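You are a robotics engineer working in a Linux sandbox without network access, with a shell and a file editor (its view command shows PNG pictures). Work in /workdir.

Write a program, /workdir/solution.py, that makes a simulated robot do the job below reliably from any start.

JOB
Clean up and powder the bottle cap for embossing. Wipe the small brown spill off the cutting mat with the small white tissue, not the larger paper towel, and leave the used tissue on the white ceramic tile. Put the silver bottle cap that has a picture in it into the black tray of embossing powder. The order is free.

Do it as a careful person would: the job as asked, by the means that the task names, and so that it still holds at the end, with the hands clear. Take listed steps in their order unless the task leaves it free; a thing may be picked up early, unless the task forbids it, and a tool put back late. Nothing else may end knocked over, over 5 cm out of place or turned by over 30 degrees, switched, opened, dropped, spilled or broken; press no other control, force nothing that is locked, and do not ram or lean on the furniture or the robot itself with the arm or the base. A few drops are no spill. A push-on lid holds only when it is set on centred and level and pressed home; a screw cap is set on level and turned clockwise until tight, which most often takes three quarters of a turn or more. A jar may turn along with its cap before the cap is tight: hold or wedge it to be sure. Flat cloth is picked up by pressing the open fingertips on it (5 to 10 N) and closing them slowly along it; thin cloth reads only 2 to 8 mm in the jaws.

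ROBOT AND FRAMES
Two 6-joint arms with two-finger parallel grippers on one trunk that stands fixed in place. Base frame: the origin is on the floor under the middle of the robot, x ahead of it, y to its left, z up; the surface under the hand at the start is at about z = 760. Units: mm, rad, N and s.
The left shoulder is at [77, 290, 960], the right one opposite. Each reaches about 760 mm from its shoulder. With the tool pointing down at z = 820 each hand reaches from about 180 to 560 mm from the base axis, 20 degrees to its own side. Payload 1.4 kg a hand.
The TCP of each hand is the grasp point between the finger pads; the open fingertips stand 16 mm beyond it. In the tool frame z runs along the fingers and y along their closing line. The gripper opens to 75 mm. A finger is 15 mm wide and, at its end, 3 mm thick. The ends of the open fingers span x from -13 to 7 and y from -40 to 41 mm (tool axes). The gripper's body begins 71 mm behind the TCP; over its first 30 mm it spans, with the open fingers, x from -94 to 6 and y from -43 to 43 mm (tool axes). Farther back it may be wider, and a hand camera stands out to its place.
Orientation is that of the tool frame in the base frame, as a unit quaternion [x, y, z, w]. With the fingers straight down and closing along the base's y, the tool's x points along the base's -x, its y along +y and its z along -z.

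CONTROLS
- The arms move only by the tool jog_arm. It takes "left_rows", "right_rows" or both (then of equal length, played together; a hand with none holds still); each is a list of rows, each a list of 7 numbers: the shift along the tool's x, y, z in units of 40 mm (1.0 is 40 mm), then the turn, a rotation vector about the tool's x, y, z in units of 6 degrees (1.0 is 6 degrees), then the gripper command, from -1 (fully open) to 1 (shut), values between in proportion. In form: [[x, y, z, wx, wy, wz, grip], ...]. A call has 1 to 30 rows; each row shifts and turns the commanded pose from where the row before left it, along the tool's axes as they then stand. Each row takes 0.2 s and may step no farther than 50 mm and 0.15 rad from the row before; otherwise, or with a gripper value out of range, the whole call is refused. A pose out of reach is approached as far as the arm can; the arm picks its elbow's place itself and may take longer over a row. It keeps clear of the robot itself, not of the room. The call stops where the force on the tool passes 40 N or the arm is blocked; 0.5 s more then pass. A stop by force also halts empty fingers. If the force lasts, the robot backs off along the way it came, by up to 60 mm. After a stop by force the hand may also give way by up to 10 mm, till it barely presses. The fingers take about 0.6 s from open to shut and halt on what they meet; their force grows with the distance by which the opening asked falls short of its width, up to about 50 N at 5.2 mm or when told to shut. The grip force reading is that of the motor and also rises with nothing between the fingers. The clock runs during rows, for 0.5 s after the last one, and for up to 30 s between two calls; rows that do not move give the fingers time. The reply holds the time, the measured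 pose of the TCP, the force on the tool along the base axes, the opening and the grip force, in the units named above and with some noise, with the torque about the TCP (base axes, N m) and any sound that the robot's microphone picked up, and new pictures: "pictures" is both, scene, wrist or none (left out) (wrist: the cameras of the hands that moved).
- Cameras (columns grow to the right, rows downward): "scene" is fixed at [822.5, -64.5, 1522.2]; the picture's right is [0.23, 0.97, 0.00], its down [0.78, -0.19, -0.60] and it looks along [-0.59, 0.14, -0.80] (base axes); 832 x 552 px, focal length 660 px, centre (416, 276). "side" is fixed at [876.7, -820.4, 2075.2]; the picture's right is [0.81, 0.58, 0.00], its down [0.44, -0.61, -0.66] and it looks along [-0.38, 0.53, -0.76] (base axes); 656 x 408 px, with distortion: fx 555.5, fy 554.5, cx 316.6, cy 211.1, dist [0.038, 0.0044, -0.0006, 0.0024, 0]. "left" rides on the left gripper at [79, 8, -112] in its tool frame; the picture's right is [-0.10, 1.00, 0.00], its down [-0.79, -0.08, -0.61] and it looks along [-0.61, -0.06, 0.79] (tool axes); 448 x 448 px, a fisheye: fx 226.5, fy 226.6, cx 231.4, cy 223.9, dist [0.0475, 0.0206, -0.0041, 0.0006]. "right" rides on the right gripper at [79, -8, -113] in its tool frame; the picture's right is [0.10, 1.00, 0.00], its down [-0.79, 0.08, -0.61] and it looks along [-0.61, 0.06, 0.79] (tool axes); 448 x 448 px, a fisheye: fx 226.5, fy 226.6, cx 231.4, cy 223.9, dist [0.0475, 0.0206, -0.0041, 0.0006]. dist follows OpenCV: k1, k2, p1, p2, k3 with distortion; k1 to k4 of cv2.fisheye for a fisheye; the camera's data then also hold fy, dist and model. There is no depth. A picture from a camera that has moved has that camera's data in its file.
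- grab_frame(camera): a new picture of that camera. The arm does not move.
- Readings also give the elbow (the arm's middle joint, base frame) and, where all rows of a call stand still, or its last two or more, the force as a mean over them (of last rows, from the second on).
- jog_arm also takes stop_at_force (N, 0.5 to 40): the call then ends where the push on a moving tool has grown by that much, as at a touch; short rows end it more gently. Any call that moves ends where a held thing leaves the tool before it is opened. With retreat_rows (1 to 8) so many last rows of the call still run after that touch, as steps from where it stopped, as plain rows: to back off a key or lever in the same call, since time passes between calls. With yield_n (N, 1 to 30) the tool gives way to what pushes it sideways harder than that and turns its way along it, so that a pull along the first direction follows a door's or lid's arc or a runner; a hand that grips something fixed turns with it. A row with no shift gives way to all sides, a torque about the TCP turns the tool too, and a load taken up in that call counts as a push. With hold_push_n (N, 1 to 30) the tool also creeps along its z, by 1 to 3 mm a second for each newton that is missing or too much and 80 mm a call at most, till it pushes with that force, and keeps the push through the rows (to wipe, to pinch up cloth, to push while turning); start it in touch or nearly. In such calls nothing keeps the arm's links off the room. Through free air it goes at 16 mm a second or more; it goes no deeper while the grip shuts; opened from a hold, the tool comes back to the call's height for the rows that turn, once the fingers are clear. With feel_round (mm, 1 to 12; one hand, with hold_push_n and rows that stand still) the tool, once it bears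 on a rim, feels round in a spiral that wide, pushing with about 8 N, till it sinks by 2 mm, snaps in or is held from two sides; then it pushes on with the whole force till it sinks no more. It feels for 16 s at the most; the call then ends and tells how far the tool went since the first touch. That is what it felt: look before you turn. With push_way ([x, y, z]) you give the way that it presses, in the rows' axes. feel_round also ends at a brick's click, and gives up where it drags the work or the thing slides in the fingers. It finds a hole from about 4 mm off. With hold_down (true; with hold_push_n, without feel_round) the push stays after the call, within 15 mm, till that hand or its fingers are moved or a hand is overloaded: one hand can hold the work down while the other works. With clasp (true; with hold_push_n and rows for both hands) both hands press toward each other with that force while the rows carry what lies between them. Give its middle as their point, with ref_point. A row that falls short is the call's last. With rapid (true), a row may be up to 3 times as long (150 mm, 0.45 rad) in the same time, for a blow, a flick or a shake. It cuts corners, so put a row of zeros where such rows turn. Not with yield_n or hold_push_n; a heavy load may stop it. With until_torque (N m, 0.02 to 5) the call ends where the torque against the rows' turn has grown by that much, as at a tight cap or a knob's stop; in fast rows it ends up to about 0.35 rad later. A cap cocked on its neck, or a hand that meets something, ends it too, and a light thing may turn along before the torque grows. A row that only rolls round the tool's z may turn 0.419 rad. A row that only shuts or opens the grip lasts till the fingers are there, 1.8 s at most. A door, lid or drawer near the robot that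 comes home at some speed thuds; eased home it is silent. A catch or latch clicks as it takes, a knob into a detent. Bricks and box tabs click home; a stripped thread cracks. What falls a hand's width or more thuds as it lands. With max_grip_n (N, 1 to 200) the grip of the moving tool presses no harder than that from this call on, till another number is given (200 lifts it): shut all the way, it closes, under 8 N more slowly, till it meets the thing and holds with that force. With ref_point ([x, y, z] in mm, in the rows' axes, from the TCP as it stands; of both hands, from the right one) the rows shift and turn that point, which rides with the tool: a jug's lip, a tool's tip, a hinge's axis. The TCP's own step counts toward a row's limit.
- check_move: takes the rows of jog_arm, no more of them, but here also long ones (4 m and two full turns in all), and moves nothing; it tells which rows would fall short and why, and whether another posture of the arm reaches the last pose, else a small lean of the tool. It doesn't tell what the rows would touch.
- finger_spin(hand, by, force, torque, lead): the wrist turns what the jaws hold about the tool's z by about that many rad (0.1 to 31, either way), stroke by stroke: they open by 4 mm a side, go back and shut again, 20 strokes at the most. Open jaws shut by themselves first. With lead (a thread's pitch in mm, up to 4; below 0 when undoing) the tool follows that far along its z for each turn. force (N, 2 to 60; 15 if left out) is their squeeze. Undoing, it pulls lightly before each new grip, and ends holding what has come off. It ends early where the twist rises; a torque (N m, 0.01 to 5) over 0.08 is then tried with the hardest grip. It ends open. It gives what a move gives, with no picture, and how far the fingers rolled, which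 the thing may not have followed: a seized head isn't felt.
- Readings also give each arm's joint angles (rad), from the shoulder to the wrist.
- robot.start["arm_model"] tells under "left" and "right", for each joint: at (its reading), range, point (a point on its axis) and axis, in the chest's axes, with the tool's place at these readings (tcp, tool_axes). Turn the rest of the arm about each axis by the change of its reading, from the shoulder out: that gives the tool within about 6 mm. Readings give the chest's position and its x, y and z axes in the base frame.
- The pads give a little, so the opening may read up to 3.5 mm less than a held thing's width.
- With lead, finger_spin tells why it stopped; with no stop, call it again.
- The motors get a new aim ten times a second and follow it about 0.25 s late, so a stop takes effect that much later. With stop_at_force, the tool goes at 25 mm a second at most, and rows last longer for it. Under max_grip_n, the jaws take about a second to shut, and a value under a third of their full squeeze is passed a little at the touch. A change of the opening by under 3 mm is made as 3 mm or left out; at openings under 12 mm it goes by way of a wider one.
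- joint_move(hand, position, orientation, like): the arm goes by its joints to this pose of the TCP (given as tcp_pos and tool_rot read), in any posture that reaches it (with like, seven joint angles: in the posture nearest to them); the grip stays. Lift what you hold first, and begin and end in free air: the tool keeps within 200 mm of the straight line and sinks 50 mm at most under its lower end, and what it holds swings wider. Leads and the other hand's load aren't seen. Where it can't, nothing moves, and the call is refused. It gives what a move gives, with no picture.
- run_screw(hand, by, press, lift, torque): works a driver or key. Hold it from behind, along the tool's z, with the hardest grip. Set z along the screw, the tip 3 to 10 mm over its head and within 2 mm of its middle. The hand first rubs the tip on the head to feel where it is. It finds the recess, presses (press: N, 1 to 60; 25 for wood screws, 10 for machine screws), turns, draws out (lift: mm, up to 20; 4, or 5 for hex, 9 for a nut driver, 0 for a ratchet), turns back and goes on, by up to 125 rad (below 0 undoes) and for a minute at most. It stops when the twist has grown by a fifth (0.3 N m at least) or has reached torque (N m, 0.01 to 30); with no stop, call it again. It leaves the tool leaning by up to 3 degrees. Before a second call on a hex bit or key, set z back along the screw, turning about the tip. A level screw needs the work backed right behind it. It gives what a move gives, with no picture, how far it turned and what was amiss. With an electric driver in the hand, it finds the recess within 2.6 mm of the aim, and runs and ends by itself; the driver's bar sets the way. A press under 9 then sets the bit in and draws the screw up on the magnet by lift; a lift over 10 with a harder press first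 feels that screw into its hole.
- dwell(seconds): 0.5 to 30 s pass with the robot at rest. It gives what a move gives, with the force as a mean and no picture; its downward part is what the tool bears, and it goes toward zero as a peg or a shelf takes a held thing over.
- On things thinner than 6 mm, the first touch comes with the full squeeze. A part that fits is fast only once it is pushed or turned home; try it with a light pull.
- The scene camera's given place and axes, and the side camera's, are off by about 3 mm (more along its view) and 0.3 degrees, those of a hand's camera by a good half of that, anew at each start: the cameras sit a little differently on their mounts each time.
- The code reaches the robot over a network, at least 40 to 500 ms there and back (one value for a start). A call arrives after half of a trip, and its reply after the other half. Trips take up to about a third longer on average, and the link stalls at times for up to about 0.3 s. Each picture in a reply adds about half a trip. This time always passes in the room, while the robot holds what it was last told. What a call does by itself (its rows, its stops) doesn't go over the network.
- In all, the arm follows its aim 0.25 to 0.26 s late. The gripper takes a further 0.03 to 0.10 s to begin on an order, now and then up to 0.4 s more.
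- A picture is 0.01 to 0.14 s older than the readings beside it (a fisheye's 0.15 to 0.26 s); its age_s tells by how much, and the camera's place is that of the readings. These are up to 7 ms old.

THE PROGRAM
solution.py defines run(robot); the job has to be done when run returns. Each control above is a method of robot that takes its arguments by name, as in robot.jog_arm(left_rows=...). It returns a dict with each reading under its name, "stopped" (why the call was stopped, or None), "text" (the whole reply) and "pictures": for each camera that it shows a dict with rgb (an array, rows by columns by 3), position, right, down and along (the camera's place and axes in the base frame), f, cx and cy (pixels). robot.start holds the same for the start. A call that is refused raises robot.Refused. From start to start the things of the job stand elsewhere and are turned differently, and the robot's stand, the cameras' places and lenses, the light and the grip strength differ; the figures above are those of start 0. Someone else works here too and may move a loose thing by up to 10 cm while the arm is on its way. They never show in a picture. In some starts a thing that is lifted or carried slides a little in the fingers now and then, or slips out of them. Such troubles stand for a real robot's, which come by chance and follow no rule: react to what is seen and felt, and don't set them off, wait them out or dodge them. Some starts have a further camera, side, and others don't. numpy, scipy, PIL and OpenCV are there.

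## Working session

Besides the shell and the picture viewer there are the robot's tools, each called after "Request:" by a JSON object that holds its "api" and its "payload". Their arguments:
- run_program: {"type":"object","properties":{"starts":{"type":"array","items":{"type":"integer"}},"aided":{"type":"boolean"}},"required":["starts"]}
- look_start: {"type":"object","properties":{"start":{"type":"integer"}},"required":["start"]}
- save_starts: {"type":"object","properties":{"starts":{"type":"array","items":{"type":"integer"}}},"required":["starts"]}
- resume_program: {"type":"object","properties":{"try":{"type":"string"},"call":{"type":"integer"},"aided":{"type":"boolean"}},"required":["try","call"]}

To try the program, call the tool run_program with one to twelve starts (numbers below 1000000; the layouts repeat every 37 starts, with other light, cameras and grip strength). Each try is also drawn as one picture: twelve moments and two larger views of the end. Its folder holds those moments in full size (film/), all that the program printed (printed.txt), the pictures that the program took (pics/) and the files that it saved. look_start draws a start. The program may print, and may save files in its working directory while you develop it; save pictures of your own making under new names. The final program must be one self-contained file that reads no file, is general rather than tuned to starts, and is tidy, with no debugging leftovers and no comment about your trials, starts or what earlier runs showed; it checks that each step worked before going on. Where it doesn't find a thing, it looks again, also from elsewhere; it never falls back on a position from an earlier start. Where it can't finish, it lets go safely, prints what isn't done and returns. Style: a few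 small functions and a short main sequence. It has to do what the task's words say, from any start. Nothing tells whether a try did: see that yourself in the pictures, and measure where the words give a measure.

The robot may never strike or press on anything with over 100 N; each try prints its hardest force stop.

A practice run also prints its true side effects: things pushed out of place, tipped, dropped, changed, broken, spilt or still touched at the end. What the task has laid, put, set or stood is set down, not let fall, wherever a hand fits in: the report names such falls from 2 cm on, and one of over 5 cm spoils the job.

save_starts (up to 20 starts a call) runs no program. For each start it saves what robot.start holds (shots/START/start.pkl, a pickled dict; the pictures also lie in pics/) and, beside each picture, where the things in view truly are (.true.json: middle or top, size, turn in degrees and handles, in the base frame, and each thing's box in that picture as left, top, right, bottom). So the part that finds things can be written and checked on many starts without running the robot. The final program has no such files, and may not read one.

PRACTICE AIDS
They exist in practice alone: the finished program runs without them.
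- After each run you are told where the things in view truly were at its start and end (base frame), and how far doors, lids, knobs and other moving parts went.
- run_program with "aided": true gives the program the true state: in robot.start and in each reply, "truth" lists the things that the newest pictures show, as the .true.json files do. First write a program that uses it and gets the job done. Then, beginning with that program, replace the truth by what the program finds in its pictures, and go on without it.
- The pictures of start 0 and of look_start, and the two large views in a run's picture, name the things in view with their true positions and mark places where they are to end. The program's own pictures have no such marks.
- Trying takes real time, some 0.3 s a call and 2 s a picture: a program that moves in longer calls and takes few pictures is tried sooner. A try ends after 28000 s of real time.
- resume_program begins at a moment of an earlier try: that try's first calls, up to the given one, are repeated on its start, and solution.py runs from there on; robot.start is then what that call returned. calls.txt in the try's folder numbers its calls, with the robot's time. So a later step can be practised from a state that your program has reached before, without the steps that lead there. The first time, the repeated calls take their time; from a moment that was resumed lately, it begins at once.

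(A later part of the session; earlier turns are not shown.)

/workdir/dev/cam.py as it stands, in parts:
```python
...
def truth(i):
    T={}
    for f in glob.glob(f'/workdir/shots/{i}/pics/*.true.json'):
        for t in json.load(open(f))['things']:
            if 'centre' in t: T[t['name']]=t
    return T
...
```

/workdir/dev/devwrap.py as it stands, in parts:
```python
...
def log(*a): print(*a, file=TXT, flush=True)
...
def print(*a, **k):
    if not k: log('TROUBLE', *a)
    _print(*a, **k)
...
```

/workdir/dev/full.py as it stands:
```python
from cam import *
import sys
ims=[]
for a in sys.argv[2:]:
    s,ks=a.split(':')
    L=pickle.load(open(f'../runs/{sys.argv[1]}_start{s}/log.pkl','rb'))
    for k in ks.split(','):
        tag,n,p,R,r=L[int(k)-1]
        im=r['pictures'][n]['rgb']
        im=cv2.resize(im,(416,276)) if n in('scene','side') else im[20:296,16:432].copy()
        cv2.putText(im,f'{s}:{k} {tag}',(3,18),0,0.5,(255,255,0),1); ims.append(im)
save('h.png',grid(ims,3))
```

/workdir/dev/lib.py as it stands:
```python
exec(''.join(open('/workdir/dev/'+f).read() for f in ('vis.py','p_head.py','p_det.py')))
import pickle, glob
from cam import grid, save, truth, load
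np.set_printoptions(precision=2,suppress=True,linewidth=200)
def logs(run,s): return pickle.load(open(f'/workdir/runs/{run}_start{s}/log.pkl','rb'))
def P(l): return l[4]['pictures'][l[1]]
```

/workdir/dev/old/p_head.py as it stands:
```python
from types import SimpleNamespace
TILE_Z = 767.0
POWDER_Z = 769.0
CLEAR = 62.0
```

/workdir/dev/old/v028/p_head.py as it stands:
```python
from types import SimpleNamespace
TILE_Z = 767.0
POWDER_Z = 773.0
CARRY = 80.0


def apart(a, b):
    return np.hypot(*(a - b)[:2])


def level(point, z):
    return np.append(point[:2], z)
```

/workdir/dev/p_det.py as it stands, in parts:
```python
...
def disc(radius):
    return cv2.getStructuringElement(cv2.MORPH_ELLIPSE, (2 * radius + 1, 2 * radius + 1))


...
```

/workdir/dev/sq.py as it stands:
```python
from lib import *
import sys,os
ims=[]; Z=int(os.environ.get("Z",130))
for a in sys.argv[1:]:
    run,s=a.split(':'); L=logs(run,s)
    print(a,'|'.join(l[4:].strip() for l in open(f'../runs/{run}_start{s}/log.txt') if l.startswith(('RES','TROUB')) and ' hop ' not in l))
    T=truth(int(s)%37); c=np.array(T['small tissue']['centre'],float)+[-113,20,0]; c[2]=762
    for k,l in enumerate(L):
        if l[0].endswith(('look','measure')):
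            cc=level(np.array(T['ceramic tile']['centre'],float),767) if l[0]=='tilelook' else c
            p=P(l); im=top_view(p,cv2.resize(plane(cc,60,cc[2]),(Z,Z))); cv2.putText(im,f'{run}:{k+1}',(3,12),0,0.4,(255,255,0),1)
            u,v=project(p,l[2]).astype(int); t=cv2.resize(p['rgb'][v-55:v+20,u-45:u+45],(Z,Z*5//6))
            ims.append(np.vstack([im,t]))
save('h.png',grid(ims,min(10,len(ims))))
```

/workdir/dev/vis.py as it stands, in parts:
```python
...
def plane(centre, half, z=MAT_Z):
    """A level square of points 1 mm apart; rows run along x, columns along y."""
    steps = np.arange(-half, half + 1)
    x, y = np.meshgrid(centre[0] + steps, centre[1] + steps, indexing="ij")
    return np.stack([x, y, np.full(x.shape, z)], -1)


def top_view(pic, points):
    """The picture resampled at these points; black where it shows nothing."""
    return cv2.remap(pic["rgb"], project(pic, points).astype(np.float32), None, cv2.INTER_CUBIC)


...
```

```bash
cd /workdir/dev; python -c "
from lib import *
for s in (127,124,133,154,125):
    T=truth(s%37)
    print(s,[(k,v.get('centre'),v.get('size'),v.get('turn')) for k,v in T.items() if 'towel' in k or 'tissue' in k])
print(list(T))
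"; cat callat.py; grep -n "shed\|locate" ../runs/065_start127/log.txt | head -40; sed -n 1,5p ../runs/065_start127/calls.txt; cat p_head.py
```

```text
127 [('small tissue', [615.0, -139.0, 763.0], None, None)]
124 [('small tissue', [565.0, -139.0, 763.0], None, None)]
133 [('small tissue', [565.0, -139.0, 763.0], None, None)]
154 [('small tissue', [565.0, -38.0, 763.0], None, None)]
125 [('small tissue', [615.0, -139.0, 763.0], None, None)]
['small tissue', 'picture bottle cap', 'powder tray', 'ceramic tile', 'punch lever', 'circle punch', 'tweezers', 'tweezers leaf', 'blank bottle cap']
import sys,re
# call number of the last jog whose log line matches, first occurrence
run,s,pat=sys.argv[1:4]; nth=int(sys.argv[4]) if len(sys.argv)>4 else 0
d=f'../runs/{run}_start{s}/'; calls=[l.split() for l in open(d+'calls.txt')]
t=[float(re.search(r't=(\d+)',l)[1]) for l in open(d+'log.txt') if re.search(pat,l) and 't=' in l][nth]
print(s,t,[(c[0],c[1],c[3][:4]) for c in calls if len(c)>3 and c[0].isdigit() and abs(float(c[1])-t)<1.3])
6:    r locate/travel       t=21 at [ 325.5 -211.3  885.8] [19.2 20.  -0.2] off [ 1.8 -4.3  3.8] F [-0.6 -1.9  2.1] gap 75.1 0.1 
7:#3  r clean_up/locate     look at [ 325.5 -211.3  885.8] [19.2 20.  -0.2] match -1.00 -1.00 err [0. 0. 0.] [0. 0. 0.]
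13:    r locate/travel       t=35 at [ 475.6 -132.   884.2] [22.1 20.5 -0.6] off [ 1.9 -5.3  2.2] F [-6.8 -2.9 -1.8] gap 75.1 0.0 
14:#5  r clean_up/locate     look at [ 475.6 -130.4  885.5] [24.5 20.1 -3. ] match 0.86 0.00 err [-0.2  2.2  1.3] [-2.4 -0.6  2.3]
19:    r locate/travel       t=54 at [ 589.6 -146.6  888.1] [16.2 25.3 -0.5] off [ 2.3 -3.2  6.1] F [-11.6  -3.8  -2.6] gap 75.1 0.0 
20:#7  r pick/locate         look at [ 588.3 -146.3  887.6] [16.3 25.5 -0.3] match 0.94 0.00 err [-1.5  2.4  0.8] [-2.2 -0.7  2.4]
101:#19 r clean_up/shed       look at [ 350.7 -198.   811.8] [19.4 20.2  0.2] match 0.90 0.00 err [-0.7  1.5  0.7] [-1.9 -1.   2.6]
103:    r clean_up/shed       t=176 at [ 345.1 -185.3  793.4] [ 19.5  20.6 -19.7] off [-0.6 -0.4  4.4] F [-3.1 -3.4  0. ] gap 12.6 0.0 
104:    r clean_up/shed       t=178 at [ 352.6 -195.1  776.9] [ 18.5  20.8 -20. ] off [2.3 3.  1.9] F [-0.5  0.1  1.4] gap 12.6 0.1 
105:    r clean_up/shed       t=179 at [ 352.  -198.1  775.5] [ 19.5  20.  -20.4] off [ 1.7 -0.   0.5] F [1.4 2.4 1.4] gap 12.6 0.1 
106:    r shed/press          t=180 at [ 351.5 -196.8  769.8] [ 19.7  20.2 -20.7] off - F [ 1.  -0.2  4.6] gap 12.2 0.0 
107:    r shed/press          t=181 at [ 351.8 -196.8  769.5] [ 19.6  20.7 -21.3] off - F [0.5 0.3 7.8] gap 12.2 0.0 
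108:    r shed/press          t=183 at [ 352.1 -196.5  768.8] [ 19.4  21.4 -22.1] off - F [-0.6 -0.7 11.3] gap 12.2 0.0 
109:    r clean_up/shed       t=186 at [ 362.3 -212.2  774.8] [ 19.2  22.5 -23.8] off - F [-3.2  2.2 18.6] gap 47.0 0.1 
110:    r clean_up/shed       t=187 at [ 359.9 -213.2  776.3] [ 19.1  21.7 -22. ] off - F [-1.2  0.3  0.4] gap 47.4 0.2 
111:    r clean_up/shed       t=189 at [ 336.7 -199.3  804. ] [18.9 17.   1.3] off [-13.6  -1.3  -8. ] F [-4.   0.1 -1.8] gap 47.7 0.0 
112:    r clean_up/shed       t=190 at [ 348.5 -197.2  811.8] [19.8 20.2  0.7] off [-1.8  0.9 -0.2] F [ 1.6  1.8 -0.3] gap 47.7 0.0 
113:#20 r clean_up/shed       look at [ 348.5 -197.2  811.8] [19.8 20.2  0.7] match 0.90 0.00 err [-0.7  1.5  0.7] [-1.9 -1.   2.6]
116:    r locate/travel       t=193 at [ 322.1 -208.   883.3] [19.2 20.4 -0.4] off [0.1 0.  1.3] F [-0.8 -0.3 -3.7] gap 47.7 0.1 
117:#21 r clean_up/locate     look at [ 322.1 -208.   883.3] [19.2 20.4 -0.4] match 0.90 0.00 err [-0.7  1.5  0.7] [-1.9 -1.   2.6]
124:    l locate/travel       t=207 at [517.6 210.6 885.6] [-11.3  20.7   0.6] off [4.9 1.8 3.6] F [-8.2  2.5 -1.9] gap 75.1 0.1 
125:#23 l powder_ca/locate    look at [517.6 210.6 885.6] [-11.3  20.7   0.6] match -1.00 -1.00 err [0. 0. 0.] [0. 0. 0.]
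132:    r locate/travel       t=224 at [596.  -22.2 891.2] [27.4 36.9 -0.1] off [2.6 0.6 9.2] F [-13.9  -7.3  -2.1] gap 47.7 0.1 
133:#26 r pick/locate         look at [596.2 -22.2 889.7] [26.8 36.6 -0.5] match 0.84 0.00 err [-0.5  1.7 -0.8] [-2.5 -0.9  2. ]
168:    l locate/travel       t=292 at [507.8 217.1 883.5] [-11.2  20.7   0.5] off [2.3 4.5 1.5] F [-4.9  0.5 -0.6] gap 75.1 0.0 
169:#31 l powder_ca/locate    look at [507.8 217.1 883.5] [-11.2  20.7   0.5] match -1.00 -1.00 err [0. 0. 0.] [0. 0. 0.]
176:    l locate/travel       t=307 at [467.1  22.2 885.4] [-34.5  20.6   0.8] off [1.7 5.1 3.4] F [-7.2  5.1 -1.8] gap 75.1 0.1 
177:#33 l pick/locate         look at [469.1  29.5 885.3] [-32.4  20.5  -1. ] match 0.75 0.00 err [ 2.2  7.6 -0.1] [-1.4  1.1  2.1]
209:    l locate/travel       t=367 at [514.2 213.4 888.7] [-10.4  21.1   0. ] off [ 6.2 -1.4  6.7] F [ 7.9 -0.8 -0.3] gap 47.7 0.1 
210:#38 l powder_ca/locate    look at [514.2 213.4 888.7] [-10.4  21.1   0. ] match 0.78 0.00 err [ 1.2  8.3 -0.5] [-1.1  0.6  2.1]
1 3.7 s jog_arm
2 7.0 s jog_arm
3 10.4 s jog_arm
4 13.7 s jog_arm
5 13.9 s grab_frame
```

View /workdir/runs/065_start127/pics/000_scene.png

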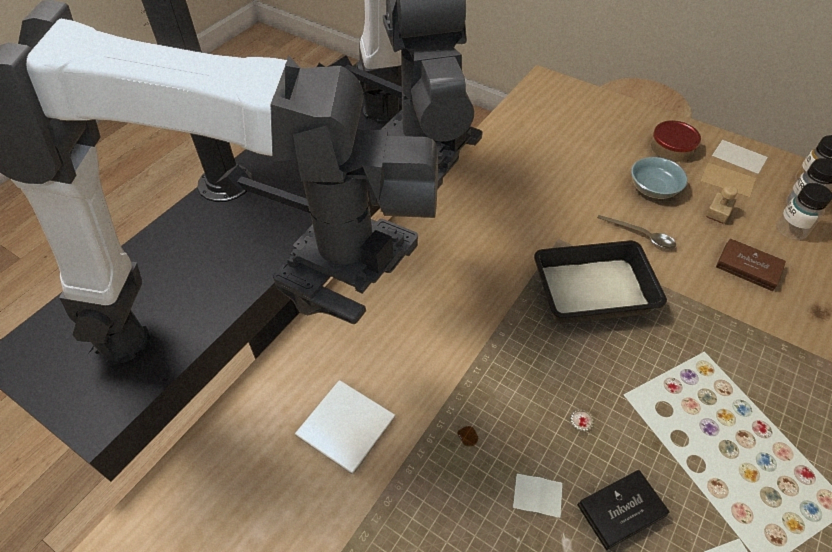

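```bash
cd /workdir/dev; cat x13.py; grep -l "streak" ../runs/*/solution.py; for d in $(grep -l "streak" ../runs/*/solution.py); do d=$(dirname $d); echo $d; grep -E "^RES|TROUB" $d/log.txt | tr '\n' '|'; echo; done; ls ../runs | sed 's/_start.*//' | uniq -c | tail -32 | tr '\n' ' '
```

```text
@finish
def run(robot):
    hands = [Hand(robot, name) for name in ("left", "right")]
    spill, tissue, tile, cap, tray = things()
    V = 'streak' if abs(robot.start['pictures']['scene']['position'][0] - 582) < 20 else 'tint'
    make_chart(hands); locate(hands, spill); hand = hands[1]
    at = measure(hand, spill)[1]; frame = hand.frame_for(at); Y = np.array([0, 1., 0])
    if V == 'streak':
        hand.jog(gap=0, rows=4, rest=2)
        for k in range(2):
            hand.go(at + 25 * UP + 5 * Y, frame); hand.go(at + 6 * UP + 5 * Y, frame, 3); hand.press(4)
            hand.jog(-60 * Y, step=10); hand.jog(25 * UP); measure(hand, spill)
    hand = pick(hands, tissue, at); measure(hand, spill)
    def dab(p, z, t):
        hand.go(p + 35 * UP, frame, 5); hand.go(p + (z + 10) * UP, frame, 3); hand.go(p + z * UP, frame, 3)
        if t: robot.dwell(seconds=t)
        hand.jog(30 * UP, step=15); log('RES dab', z, t); return measure(hand, spill)[1]
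    if V == 'streak':
        dab(at - 45 * Y, 3, 5); dab(at - 35 * Y, 3, 5)
        dab(at, 3, 30)
    else:
        for z, t in ((22, 0), (18, 0), (15, 0), (13, 0), (11, 0), (9, 0), (7, 0), (5, 0), (4, 1), (3, 3), (3, 10), (3, 30), (2, 30)): at = dab(at, z, t)
../runs/046_start2/solution.py
../runs/046_start3/solution.py
../runs/046_start2
RES 4 691 1.31|RES 11 676 1.25|RES dab 22 0|RES 12 672 1.24|RES dab 18 0|RES 13 687 1.26|RES dab 15 0|RES 14 691 1.25|RES dab 13 0|RES 15 682 1.25|RES dab 11 0|RES 16 685 1.28|RES dab 9 0|RES 17 451 0.71|RES dab 7 0|RES 18 303 0.52|RES dab 5 0|RES 19 247 0.47|RES dab 4 1|RES 20 152 0.47|RES dab 3 3|RES 21 177 0.46|RES dab 3 10|RES 22 189 0.46|RES dab 3 30|RES 23 180 0.42|RES dab 2 30|RES 24 180 0.42|
../runs/046_start3
RES 4 695 1.35|RES 5 688 1.35|RES 6 698 1.38|RES 13 715 1.42|RES dab 3 5|RES 14 436 0.66|RES dab 3 5|RES 15 268 0.54|RES dab 3 30|RES 16 84 0.42|
      1 034       1 035       1 036       1 037       1 038       1 039       1 040       1 041       4 042       1 043       1 044       8 045       2 046       1 047       1 048       1 049       1 050       1 051       1 052       1 053       1 054      12 055       1 056       1 057       1 058       1 059       1 060       1 061       1 062       1 063       1 064      10 065 
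```

```bash
cd /workdir/dev; python full.py 046 3:4,5,6,13,14,15,16 2:19,20; grep -E "dab|RES|#" ../runs/046_start3/log.txt | tail -32 | cut -c1-170
```

```text
#13 r measure             look at [483.7  -7.8 849.3] [34.1 21.  -0.9] match 0.91 0.00 err [  5.3 -13.5  -3.2] [ 0.7  1.3 -2.5]
RES 13 715 1.42
    r dab                 t=117 at [454.8 -70.7 797.7] [34.5 19.5 -0.3] off [-1.7 -0.3  0.7] F [-1.  -0.2 -0.9] gap 1.4 58.6 
    r dab                 t=119 at [460.4 -68.  787.7] [34.7 21.4 -0. ] off [ 3.9  2.4 12.7] F [-3.4 -1.8  2. ] gap 1.4 59.4 
    r dab                 t=120 at [456.2 -70.4 775.2] [34.8 20.  -0. ] off [-0.3 -0.1  0.2] F [-3.8 -1.8  0.5] gap 1.4 59.2 
    r dab                 t=121 at [456.7 -70.4 768.2] [34.8 19.9 -0. ] off [0.2 0.  3.2] F [-1.3 -0.9  0.5] gap 1.4 58.6 
    r dab                 t=122 at [457.2 -70.6 765.4] [34.9 19.7  0. ] off [ 0.7 -0.2  0.4] F [-1.1 -0.5  1.6] gap 1.4 58.9 
    r dab                 t=129 at [451.9 -74.7 780.5] [34.8 18.3  0.1] off - F [ 2.5  2.9 -4. ] gap 1.4 58.5 
RES dab 3 5
#14 r dab/measure         look at [482.5  -7.6 853. ] [34.6 20.1  0.2] match 0.89 0.00 err [  5.4 -13.3  -2.3] [ 0.6  1.2 -2.5]
RES 14 436 0.66
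    r dab                 t=137 at [455.2 -62.2 787.4] [34.5 18.4 -0.6] off [-1.3 -1.8 -9.6] F [ 5.3  3.1 -0.2] gap 1.4 59.0 
    r dab                 t=138 at [457.5 -61.  795.5] [34.9 20.1  0. ] off [ 1.  -0.6 -1.5] F [ 3.   3.  -0.5] gap 1.4 59.1 
    r dab                 t=139 at [460.1 -58.5 787.5] [34.9 21.8 -0.1] off [ 3.6  1.9 12.5] F [-1.9 -0.8  2.5] gap 1.4 58.8 
    r dab                 t=140 at [453.4 -61.5 774. ] [34.9 19.6  0.2] off [-3.  -1.1 -1. ] F [-6.  -5.   2.1] gap 1.4 59.1 
    r dab                 t=142 at [456.5 -60.7 774.4] [34.8 19.7  0.2] off [-0.  -0.3 -0.6] F [-7.7 -4.8  1.2] gap 1.4 58.7 
    r dab                 t=143 at [459.1 -59.1 769.6] [34.7 20.5  0.1] off [2.6 1.3 4.6] F [-5.  -2.9  2.5] gap 1.4 59.1 
    r dab                 t=144 at [456.5 -60.  765.7] [34.7 20.  -0.2] off [0.  0.3 0.7] F [0.5 0.5 1.4] gap 1.4 59.2 
    r dab                 t=151 at [449.7 -64.1 778.8] [34.6 18.   0. ] off - F [ 0.5 -0.2 -3.5] gap 1.4 59.1 
RES dab 3 5
#15 r dab/measure         look at [483.2  -8.4 851.9] [34.6 20.3 -0.1] match 0.89 0.00 err [  5.2 -13.2  -1.9] [ 0.7  1.1 -2.5]
RES 15 268 0.54
    r dab                 t=158 at [453.3 -26.3 787.7] [34.9 18.4 -0.1] off [-3.2 -0.9 -9.3] F [5.  2.6 1. ] gap 1.4 59.2 
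    r dab                 t=159 at [454.9 -26.1 794.2] [34.8 19.7 -0. ] off [-1.6 -0.7 -2.8] F [ 4.   2.4 -1.5] gap 1.4 58.9 
    r dab                 t=160 at [460.4 -22.  787.3] [34.7 21.7 -0.1] off [ 3.9  3.3 12.3] F [ 3.6  3.  -0.1] gap 1.4 59.6 
    r dab                 t=162 at [456.1 -24.5 776.3] [34.6 19.9  0.1] off [-0.4  0.9  1.3] F [-2.1 -1.7  0. ] gap 1.4 58.9 
    r dab                 t=163 at [458.1 -23.4 768.1] [34.5 20.2 -0. ] off [1.6 2.  3.1] F [0.2 0.1 1.9] gap 1.4 59.1 
    r dab                 t=164 at [457.5 -24.7 765.7] [34.5 20.2 -0. ] off [1.  0.7 0.7] F [0.1 0.6 1.6] gap 1.4 58.8 
    r dab                 t=196 at [449.9 -31.  777.3] [34.7 18.1  0. ] off - F [ 2.4  1.5 -3.1] gap 1.4 58.6 
RES dab 3 30
#16 r dab/measure         look at [482.7  -5.4 853.6] [34.9 20.2 -0. ] match 0.86 0.00 err [  4.3 -11.8  -2.3] [ 0.6  1.1 -2.4]
RES 16 84 0.42
```

View /workdir/dev/h.png

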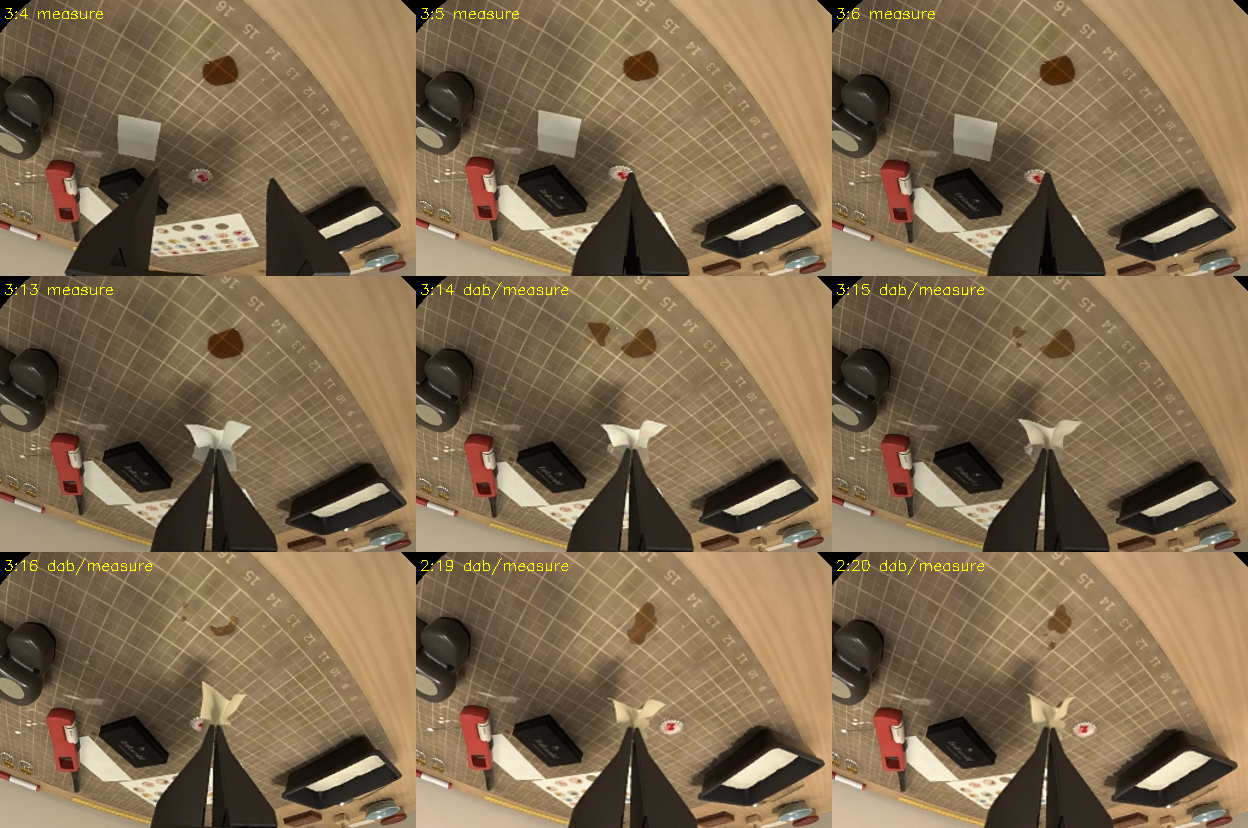

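```bash
cd /workdir/dev; for f in x2.py x3.py x4.py x5.py x6.py x7.py x8.py x9.py; do echo "--- $f"; head -c 1100 $f; done; for r in 047 048 049 050 051 052 053 054 056 057 058 059 060 061 062 063 064; do for d in ../runs/${r}_start*; do echo "$d: $(grep -hE '^RES' $d/log.txt 2>/dev/null | grep -v hop | cut -c5- | sed -E 's/#[0-9]+ A[0-9]+ //; s/\[[^]]*\]//' | tr '\n' '|' | cut -c1-330)"; done; done
```

```text
--- x2.py
import pickle, time
import numpy as np, cv2
from scipy.spatial.transform import Rotation as Rot
np.set_printoptions(precision=1,suppress=True,linewidth=200)
LOG=[]; TXT=open('log.txt','w')
def log(*a): print(*a,file=TXT,flush=True)
def dump(): pickle.dump(LOG,open('log.pkl','wb'))
def pose(yaw,lean,roll=0):
    return Rot.from_euler('ZXY',[yaw,roll,180-lean],degrees=True).as_matrix()
def angles(R):
    a=Rot.from_matrix(R@np.diag([-1,1,-1.])).as_euler('ZXY',degrees=True); return np.array([a[0],-a[2],a[1]])
def project(pic, P):
    d=np.asarray(P,float)-pic['position']
    x,y,z=d@pic['right'],d@pic['down'],d@pic['along']
    k=pic.get('dist'); fy=pic.get('fy',pic['f'])
    if pic.get('model')=='fisheye':
        r=np.hypot(x,y)+1e-9; t=np.arctan2(r,z); t2=t*t
        s=t*(1+t2*(k[0]+t2*(k[1]+t2*(k[2]+t2*k[3]))))/r
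        u,v=x*s,y*s
    else:
        z=np.maximum(z,1e-3); u,v=x/z,y/z
    return np.stack([pic['cx']+pic['f']*u,pic['cy']+fy*v],-1)
def top(pic,x0,x1,y0,y1,z=762,s=1.0):
    X,Y=np.meshgrid(np.arange(x0,x1,1/s),np.arange(y0,y1,1/s),indexing='ij')
    uv=project(pic,np.sta--- x3.py

def run(robot):
    l, r = [Hand(robot, name) for name in ("left", "right")]
    def tell(rep):
        print([(t.get('name'), t.get('centre')) if isinstance(t, dict) else t for t in (rep['truth'] if isinstance(rep['truth'], list) else rep['truth'].items()) if 'cap' in str(t)[:60]])
    for c in ('scene', 'side', 'left', 'right'):
        try: tell(robot.grab_frame(camera=c))
        except Exception as e: print(c, repr(e)[:80])
    l.gap = 0; l.jog(gap=75, rows=4, rest=3); print(l.reading['text'][-200:])
    for c in ('scene', 'left'): tell(robot.grab_frame(camera=c))
--- x4.py

_run0 = run
def run(robot):
    hands = [Hand(robot, name) for name in ("left", "right")]
    chart = next(views(hands))
    for hand in hands: hand.chart = chart
    LOG.append(('chart', 'scene', None, None, {'pictures': {'scene': chart}}))
    home = at = locate(hands, 'cap', find_cap).at
    hand = choose(hands, at); home = level(home, MAT_Z)
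    for force, lead in ((4, 4), (2, 4), (4, 7), (4, 10), (4, 1), (4, 13), (4, -2), (4, -5)):
        try:
            hand.travel(at, CARRY, gap=46)
            f = find_cap(hand.look(), at, 150)
            if not f: log('RES gone'); return
            at = f.at; frame = hand.frame_for(at); out = np.cross(frame[:, 1], UP)
            hand.travel(at, CARRY)
            hand.go(level(at, MAT_Z + 34), frame)
            at = level(find_cap(hand.look(), at, 40).at, MAT_Z); aim = at - lead * out
            hand.go(aim + 18 * UP, frame, 8); hand.go(aim + 8 * UP, frame, 3); hand.go(aim + 4 * UP, within=8)
            hand.press(14)
            f = find_cap(hand.look(), at, 25); o = f and round((f.at - hand.tip) @ out, 1); z = hand.tip[2]; k = len--- x5.py

def run(robot):
    hands, spill, tile, tray, tissue, cap = setup(robot)
    def true(rep):
        T = rep['truth']; T = T.get('things', T) if isinstance(T, dict) else T; t = [x for x in T if x.get('name') == 'small tissue'][0]
        return np.array(t['centre'], float)
    def shots(hand, at, tag):
        hand.travel(at + 30 * (hand.base - at) / hand.reach(at), 120); hand.look(); k = len(LOG)
        hand.go(level(at, MAT_Z + 60), hand.frame_for(at)); hand.look()
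        hand.go(level(at, MAT_Z + 34), hand.frame_for(at))
        rep = robot.grab_frame(camera=hand.name); t = true(rep); hand.look()
        pic = overview(hands); LOG.append(('scene', 'scene', None, None, {'pictures': {'scene': pic}}))
        log('WAD', tag, k, t); return t
    def regrip(hand, at, opening):
        at = level(at, MAT_Z); hand.travel(at, CARRY, gap=opening); frame = hand.frame_for(at)
        for h, w in ((34, 8), (18, 8), (7, 3)): hand.go(at + h * UP, frame, w)
        hand.press(18); hand.jog(gap=0, rows=12, rest=2, max_grip_n=20); hand.jog(28 * UP); hand.rise()
        log('RES regrip', opening,--- x6.py

ORDER = ORDER_HERE
def run(robot):
    h = Hand(robot, 'right'); h.gap = float(np.clip(h.read('finger_gap'), 0, 75))
    def true(name):
        for c in ('right', 'scene'):
            rep = robot.grab_frame(camera=c); T = rep['truth']; T = T.get('things', T) if isinstance(T, dict) else T
            if c == 'right': LOG.append(('x', 'right', h.tip, h.frame, rep))
            for t in T:
                if t.get('name') == name and 'centre' in t: return np.array(t['centre'], float)
    at = level(true('ceramic tile'), 767); frame = h.frame_for(at); side = frame[:, 1]; out = np.cross(side, UP)
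    h.travel(at, 70, gap=30)
    print('start', true('small tissue') - at)
    def down(d=14):
        h.go(at + 25 * UP, frame); h.go(at + 8 * UP, frame, 3); z = h.tip[2]
        h.jog(-(d + 8) * UP - 0.33 * d * out, step=5, rest=1)
    for m in ORDER:
        try:
            if m == 'flick':
                h.go(at + 45 * UP, frame)
                for _ in range(2): h.reading = robot.jog_arm(right_rows=[[0, 0, -1.5, 0, 0, 0, .2], [0] * 6 + [.2], [0, 0, 1.5, 0, 0, 0, .2], [0] * 6 + [.2]], r--- x7.py

def run(robot):
    hands, spill, tile, tray, tissue, cap = setup(robot)
    h = hands[1]
    def true(name):
        for c in ('right', 'scene'):
            rep = robot.grab_frame(camera=c); T = rep['truth']; T = T.get('things', T) if isinstance(T, dict) else T
            if c == 'right': LOG.append(('x', 'right', h.tip, h.frame, rep))
            for t in T:
                if t.get('name') == name and 'centre' in t: return np.array(t['centre'], float)
    mode = MODE_HERE
    locate(hands, spill); home = level(spill.at + [55, -45, 0], MAT_Z)
    at = locate(hands, tissue).at; out = []
    for cycle in range(7):
        at = level(at, MAT_Z); frame = h.frame_for(at)
        h.travel(at, 60, gap=24 if cycle == 0 else 30); h.look()
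        h.go(at + 34 * UP, frame, 8); h.go(at + 18 * UP, frame, 8); h.go(at + 7 * UP, frame, 3); h.press(18)
        if mode == 'A': h.jog(gap=0, rows=12, rest=2, max_grip_n=20)
        else: h.jog(gap=mode, rows=int((h.gap - mode) / 3.1), rest=3)
        h.jog(28 * UP); h.go(at + 50 * UP, frame)
        g = (float(h.read('finger_gap')), float(h.read('g--- x8.py

def run(robot):
    hands, spill, tile, tray, tissue, cap = setup(robot)
    locate(hands, spill); hand = pick(hands, tissue, np.array([300, -100, 767.]))
    wipe(hand, spill)
    def res(tag):
        amount, at = measure(hand, spill); log('RES', tag, len(LOG), round(amount)); return at
    at = stain(LOG[-1][4]['pictures'][hand.name], spill.at)[1]
    frame = hand.frame_for(at); side = frame[:, 1]; out = np.cross(side, UP)
    def down(p, h):
        hand.go(p + 30 * UP, frame); hand.go(p + (h + 7) * UP, frame, 4); hand.go(p + h * UP, frame, 3)
    for h in (5, 9, 13):
        down(at + 15 * out, h)
        for d in (-25, 20, -10): hand.go(at + d * out + h * UP, frame, 8, step=4)
        robot.dwell(seconds=8); at = res(f'along{h}')
    down(at, 4)
    for i, d in enumerate((20, -20, 18, -16, 14, -12, 10, -8, 6, -4)): hand.jog(level(at + d * side - hand.tip, 1.8), step=4)
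    at = res('rising')
    down(at + 10 * out, 4); hand.jog(-55 * out + 22 * UP, step=1.5); at = res('ramp')
    put(hand, tile, TILE_Z) if locate(hands, tile) else 0
    for h in hands: h.park()
_run = run
def --- x9.py

def run(robot):
    h = Hand(robot, 'right'); h.gap = 1.0
    def true(name):
        for c in ('right', 'scene'):
            rep = robot.grab_frame(camera=c); T = rep['truth']; T = T.get('things', T) if isinstance(T, dict) else T
            if c == 'right': LOG.append(('x', 'right', h.tip, h.frame, rep))
            for t in T:
                if t.get('name') == name and 'centre' in t: return np.array(t['centre'], float)
    at = level(h.tip, MAT_Z); frame = h.frame
    for _ in range(3): true('small tissue')
    h.go(at + 12 * UP, frame, 5); h.jog(gap=40, rows=8, rest=2); h.go(at + 50 * UP, frame); print('z', true('small tissue')[2])
_run = run
def run(robot):
    try: _run(robot)
    finally: pickle.dump(LOG, open('log.pkl', 'wb'))
../runs/047_start3: start V160 |-s20 V188 |+s20 V181 |+o20 V152 |-o20 V149 |mid V163 |
../runs/048_start2: start V1690 |-45 V1491 |-35 V867 |mid V343 |mid V288 |
../runs/049_start2: wings V292 |mid V197 |front V172 |
../runs/050_start2: start V174 |+s V215 |+o V251 |+s+o V245 |-s V268 |roll V262 |roll- V263 |mid V271 |press V304 |wait V297 |mid V293 |
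../runs/051_start2: sweep 20s |radial V294 |wait V317 |
../runs/052_start2: z9.8 V1546 |z8.2 V605 |z8.1 V365 |z6.2 V277 |z7.5 V331 |z3.8 V334 |z4.6 V346 |
../runs/053_start2: laid V68 |soaked V62 |
../runs/054_start2: aside V291 |pinched V325 |dab V316 |
../runs/056_start2: grip 1.8 7.1|z6 F6.4 V411 |z6 F7.4 V316 |z5 F7.1 V173 |z4 F7.3 V178 |z3 F7.4 V179 |
../runs/057_start2: start V109 |trip0 V101 |side0 V107 |trip1 V104 |side1 V124 |trip2 V130 |side2 V152 |
../runs/058_start2: rub t=181 z -0.7..0.5|zig V136 |rub t=219 z -0.2..1.2|zig V170 |wait V167 |rub t=285 z -2.1..0.4|fast V144 |
../runs/059_start2: rub t=184 z 0.2..10.7|zig V89 |rub t=226 z 0.9..6.3|zig V150 |rub t=258 z 0.8..8.3|zig V129 |rub t=291 z 0.7..6.6|zig V136 |wait V129 |
../runs/060_start2: z1..4 V146|z2..7 V182|z5..13 V132|z3..4 V190|z1..4 V61|z5..8 V137|z5..11 V30|z4..5 V110|end V105 |
../runs/061_start2: z1..9 V151 |z1..9 V155 |z1..9 V146 |z1..9 V153 |wait V144 |
../runs/062_start2: z1..2 V463 |z3..3 V401 |z1..2 V236 |z3..4 V209 |z1..1 V212 |z1..4 V214 |z1..2 V217 |z3..3 V217 |
../runs/063_start2: z0..5 V133 |z1..6 V130 |z1..6 V111 |
../runs/064_start2: start V110 |z1..4 V161 |z1..2 V159 |z1..2 V176 |z1..1 V190 |z1..5 V181 |z1..3 V189 |
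```

```bash
cd /workdir/dev; Z=120 python sq.py 057:2 050:2 046:2
```

```text
057:2 start #2 A383 V109 [-2  3]|trip0 #4 A360 V101 [-3  3]|side0 #5 A389 V107 [-3  4]|trip1 #7 A398 V104 [-4  2]|side1 #8 A458 V124 [-8 -2]|trip2 #10 A493 V130 [-7 -1]|side2 #11 A579 V152 [-7  2]
050:2 start #2 A382 V174 [-2  3]|+s #3 A449 V215 [-4  7]|+o #4 A498 V251 [0 7]|+s+o #5 A513 V245 [-4  8]|-s #6 A561 V268 [-4  3]|roll #7 A614 V262 [-3  8]|roll- #8 A595 V263 [-2  6]|mid #9 A614 V271 [-2  5]|press #10 A669 V304 [0 7]|wait #11 A676 V297 [0 7]|mid #12 A675 V293 [-3  5]
046:2 4 691 1.31|11 676 1.25|dab 22 0|12 672 1.24|dab 18 0|13 687 1.26|dab 15 0|14 691 1.25|dab 13 0|15 682 1.25|dab 11 0|16 685 1.28|dab 9 0|17 451 0.71|dab 7 0|18 303 0.52|dab 5 0|19 247 0.47|dab 4 1|20 152 0.47|dab 3 3|21 177 0.46|dab 3 10|22 189 0.46|dab 3 30|23 180 0.42|dab 2 30|24 180 0.42
```

View /workdir/dev/h.png

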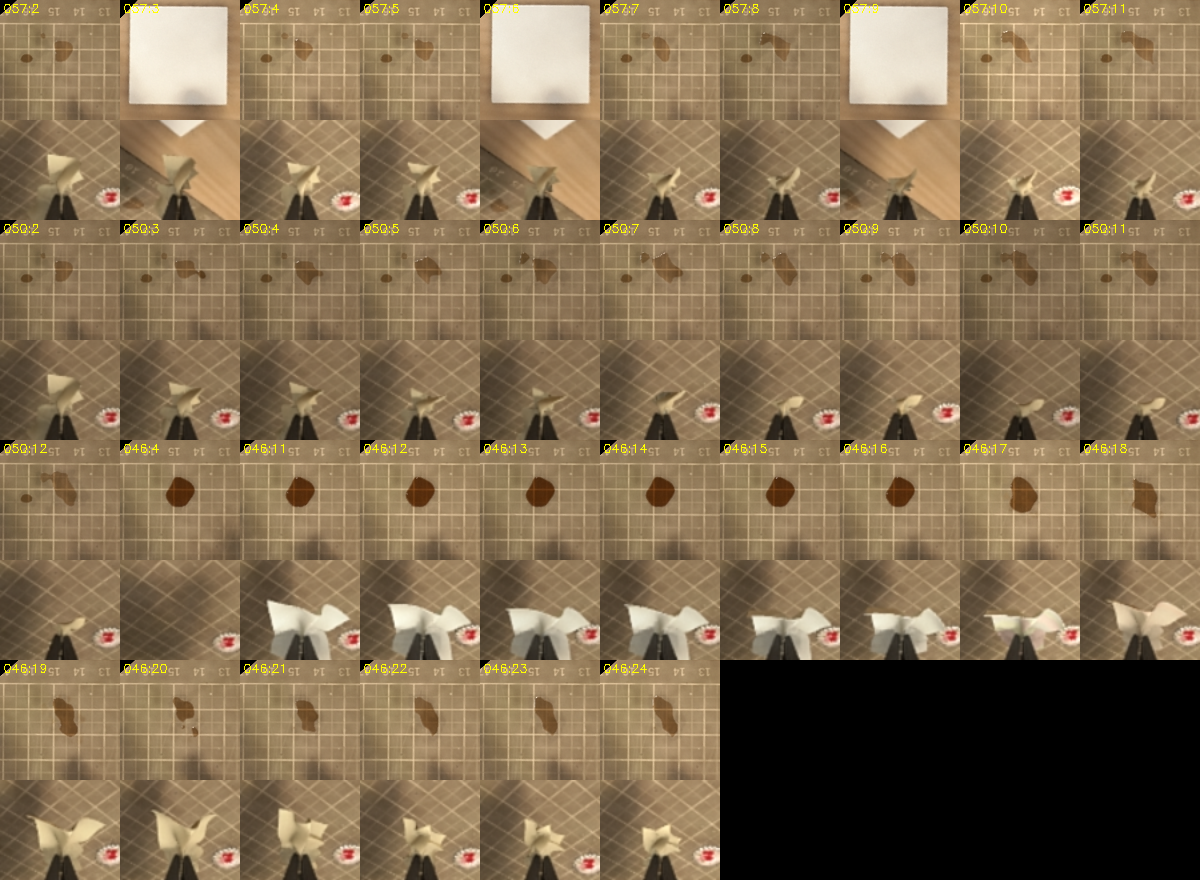

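```bash
cd /workdir/dev; for r in 050 056 057 058 059 060 061 062 063 064; do for d in ../runs/${r}_start*; do echo "$r: $(grep -hE '^RES.* A[0-9]+ V' $d/log.txt | sed -E 's/.* A([0-9]+) V([0-9]+).*/\1 \2/' | awk '{printf "%d*%.2f ", $1, $2/$1}')"; done; done
cat > hs.py <<'E'
# interior colour of every separate patch of liquid, in many pictures
from lib import *
import re
vals=[]
for run in ('055','065'):
  for d in sorted(glob.glob(f'../runs/{run}_start*')):
    s=d.split('start')[-1]
    try: L=logs(run,s)
    except Exception: continue
    ks=[int(m.group(1)) for l in open(d+'/log.txt') for m in [re.match(r'RES (\d+) ',l)] if m]
    c=np.array(truth(int(s)%37)['small tissue']['centre'],float)+[-113,20,0]; c[2]=762
    row=[]
    for k in ks:
        v=np.log(cv2.GaussianBlur(top_view(P(L[k-1]),plane(c,40)).astype(np.float32),(0,0),0.8)+1); v-=np.median(v,(0,1))
        b=v[...,0]-v[...,2]; m=cv2.erode(((b>0.11)&(v[...,0]<0.1)).astype(np.uint8),disc(2))
        n,lab,st,_=cv2.connectedComponentsWithStats(m)
        if n>1:
            i=1+st[1:,4].argmax(); row.append('%d:%s'%(st[i,4],','.join('%.2f'%x for x in -np.median(v[lab==i],0))))
    print(run,s,*row)
E
python hs.py
```

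```text
050: 382*0.46 449*0.48 498*0.50 513*0.48 561*0.48 614*0.43 595*0.44 614*0.44 669*0.45 676*0.44 675*0.43 
056: 775*0.53 711*0.44 424*0.41 465*0.38 473*0.38 
057: 383*0.28 360*0.28 389*0.28 398*0.26 458*0.27 493*0.26 579*0.26 
058: 540*0.25 691*0.25 688*0.24 601*0.24 
059: 366*0.24 751*0.20 647*0.20 699*0.19 657*0.20 
060: 565*0.19 
061: 875*0.17 902*0.17 876*0.17 929*0.16 878*0.16 
062: 800*0.58 1029*0.39 800*0.29 748*0.28 849*0.25 870*0.25 846*0.26 860*0.25 
063: 469*0.28 488*0.27 549*0.20 
064: 548*0.20 819*0.20 716*0.22 845*0.21 895*0.21 863*0.21 915*0.21 
055 111 492:0.59,1.06,2.00 344:0.27,0.41,0.62
055 112 498:0.60,1.05,1.97 388:0.26,0.40,0.63
055 114 486:0.58,1.01,1.80 469:0.20,0.33,0.50
055 115 496:0.60,1.03,1.88 409:0.27,0.40,0.61
055 116 486:0.59,1.05,2.03 366:0.27,0.41,0.63
055 117 486:0.61,1.08,2.05 351:0.33,0.48,0.72
055 118 472:0.57,1.02,1.83 473:0.23,0.36,0.54
055 119 498:0.58,1.02,1.87 530:0.22,0.33,0.52
055 120 488:0.59,1.01,1.81 245:0.30,0.44,0.64
055 121 498:0.58,1.04,1.91 571:0.17,0.29,0.46
055 122 493:0.60,1.04,1.90 352:0.29,0.44,0.67
055 123 494:0.57,1.00,1.72 533:0.23,0.36,0.55
065 124 486:0.57,1.01,1.85 292:0.31,0.46,0.71 286:0.31,0.46,0.69 337:0.22,0.35,0.54
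065 125 493:0.58,1.03,1.82 245:0.19,0.32,0.51 355:0.13,0.25,0.41 294:0.12,0.24,0.40
065 126 497:0.57,1.01,1.84 319:0.26,0.41,0.63 407:0.13,0.25,0.39
065 127 494:0.60,1.07,2.04 147:0.24,0.38,0.60 196:0.13,0.25,0.42 222:0.14,0.27,0.43
065 129 505:0.59,1.07,2.01 192:0.28,0.44,0.64 194:0.15,0.27,0.42 81:0.23,0.37,0.57
065 130 498:0.58,1.03,1.93 172:0.27,0.43,0.69 303:0.27,0.41,0.65 290:0.29,0.44,0.68
065 131 481:0.58,1.03,1.87 295:0.24,0.37,0.57 368:0.13,0.25,0.41
065 133 485:0.58,1.02,1.83 333:0.35,0.51,0.75 396:0.27,0.41,0.62 383:0.23,0.36,0.55
065 134 491:0.59,1.04,1.88 290:0.27,0.42,0.62 347:0.17,0.28,0.45 305:0.15,0.25,0.39
065 154 490:0.58,1.03,1.81 343:0.26,0.41,0.60 369:0.15,0.28,0.45 454:0.16,0.28,0.43
```

```bash
cd /workdir/dev; cat > hs2.py <<'E'
from lib import *
import re,sys
for a in sys.argv[1:]:
    run,s=a.split(':'); L=logs(run,s)
    c=np.array(truth(int(s)%37)['small tissue']['centre'],float)+[-113,20,0]; c[2]=762
    row=[]
    for l in L:
        if not l[0].endswith(('look','measure')) or l[0] in('tilelook','peeklook'): continue
        v=np.log(cv2.GaussianBlur(top_view(P(l),plane(c+[8,0,0],45)).astype(np.float32),(0,0),0.8)+1); v-=np.median(v,(0,1))
        b=v[...,0]-v[...,2]; m=cv2.erode(((b>0.1)&(v[...,0]<0.1)).astype(np.uint8),disc(2)); m[:10]=0
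        n,lab,st,_=cv2.connectedComponentsWithStats(m)
        if n>1:
            i=1+st[1:,4].argmax(); d=-np.median(v[lab==i],0); row.append('%d:%.2f/%.2f'%(st[i,4],d[0],d[2]-d[0]))
    print(a,*row)
E
python hs2.py 046:2 046:3 047:3 050:2 052:2 056:2 057:2 058:2 059:2 060:2 061:2 062:2 063:2 064:2; Z=120 python sq.py 058:2 059:2 061:2 064:2 >/dev/null; tail -n 14 ../runs/061_start2/solution.py;  tail -n 12 ../runs/058_start2/solution.py
```

```text
046:2 502:0.59/1.32 505:0.58/1.29 506:0.58/1.30 507:0.59/1.32 508:0.58/1.33 503:0.59/1.31 505:0.59/1.32 584:0.42/0.71 503:0.35/0.52 424:0.33/0.49 222:0.35/0.48 330:0.34/0.44 369:0.32/0.44 358:0.33/0.39 362:0.32/0.38
046:3 491:0.61/1.38 490:0.62/1.34 486:0.62/1.40 490:0.61/1.42 401:0.44/0.68 363:0.41/0.56 105:0.32/0.46
047:3 110:0.33/0.46 110:0.21/0.33 116:0.30/0.36 48:0.36/0.42 90:0.18/0.29 56:0.40/0.48
050:2 177:0.15/0.30 187:0.17/0.30 254:0.23/0.33 278:0.23/0.32 280:0.22/0.30 322:0.19/0.27 315:0.20/0.29 322:0.22/0.30 392:0.22/0.28 398:0.21/0.28 396:0.21/0.29
052:2 861:0.45/0.77 504:0.36/0.49 358:0.34/0.43 343:0.27/0.34 340:0.32/0.40 353:0.31/0.40 355:0.30/0.39
056:2 579:0.40/0.62 516:0.36/0.49 277:0.33/0.46 284:0.37/0.47 298:0.36/0.44
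057:2 180:0.14/0.31 153:0.14/0.30 180:0.13/0.29 173:0.14/0.27 225:0.19/0.27 247:0.19/0.28 329:0.18/0.28
058:2 169:0.14/0.23 264:0.15/0.22 265:0.14/0.22 274:0.15/0.21
059:2 89:0.25/0.38 211:0.12/0.22 326:0.11/0.21 265:0.10/0.20 272:0.10/0.19
060:2 113:0.12/0.14
061:2 174:0.10/0.16 438:0.11/0.17 186:0.11/0.14 182:0.10/0.14 217:0.09/0.14
062:2 578:0.45/0.69 621:0.36/0.44 463:0.28/0.33 412:0.24/0.31 466:0.21/0.27 458:0.19/0.27 441:0.21/0.28 432:0.20/0.29
063:2 232:0.26/0.33 217:0.15/0.25 275:0.12/0.20
064:2 272:0.12/0.20 517:0.16/0.19 373:0.21/0.25 515:0.18/0.22 496:0.20/0.23 397:0.20/0.22 439:0.20/0.22
        h.jog(d, b.frame, step=speed * 0.2); zs.append(h.tip[2] - MAT_Z)
    return zs
def peek(b, tag=''):
    h = b.hand; a, v, b.at = volume(h.look(False), b.c); LOG[-1] = ('peeklook',) + LOG[-1][1:]
    log('RES', f'{tag} V{v}')
@finish
def run(robot):
    b = Lab(robot, '046', 2); h = b.hand; h.held = None
    for rep in range(4):
        down(b, -45 * Y, 4); zs = []
        for i, o in enumerate((-8, -8, 2, 2, 12, 12, 22, 22)):
            zs += slide(b, (-1) ** i * 45 * Y + o * X, 3, speed=(40, 40, 100, 100)[rep], seg=31)
        h.jog(30 * UP, step=15); b.look('z%.0f..%.0f' % (min(zs), max(zs)))
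    robot.dwell(seconds=30); b.look('wait')
        h.jog(b.c + q + z * UP - h.tip, b.frame, step=step); zs.append(h.tip[2] - MAT_Z)
    log('RES rub t=%.0f z %.1f..%.1f' % (h.reading['time'], min(zs), max(zs))); h.jog(30 * UP, step=15)
@finish
def run(robot):
    b = Lab(robot, '046', 2); h = b.hand; h.held = None
    h.jog(gap=0, rows=2, rest=2, max_grip_n=200)
    for i in range(2):
        rub(b, [0 * X] + [x * X + s * 45 * Y for x, s in zip((0, 5, 10, 15, 20, 25, 15, 10, 5, 0), (1, -1) * 5)], 1, 12); b.look('zig')
    robot.dwell(seconds=30); b.look('wait')
    for i in range(2):
        rub(b, [0 * X] + [x * X + s * 45 * Y for x, s in zip((0, 5, 10, 15, 20, 25, 15, 10, 5, 0), (1, -1) * 5)], -3, 30); b.look('fast')
    robot.dwell(seconds=30); b.look('wait')
```

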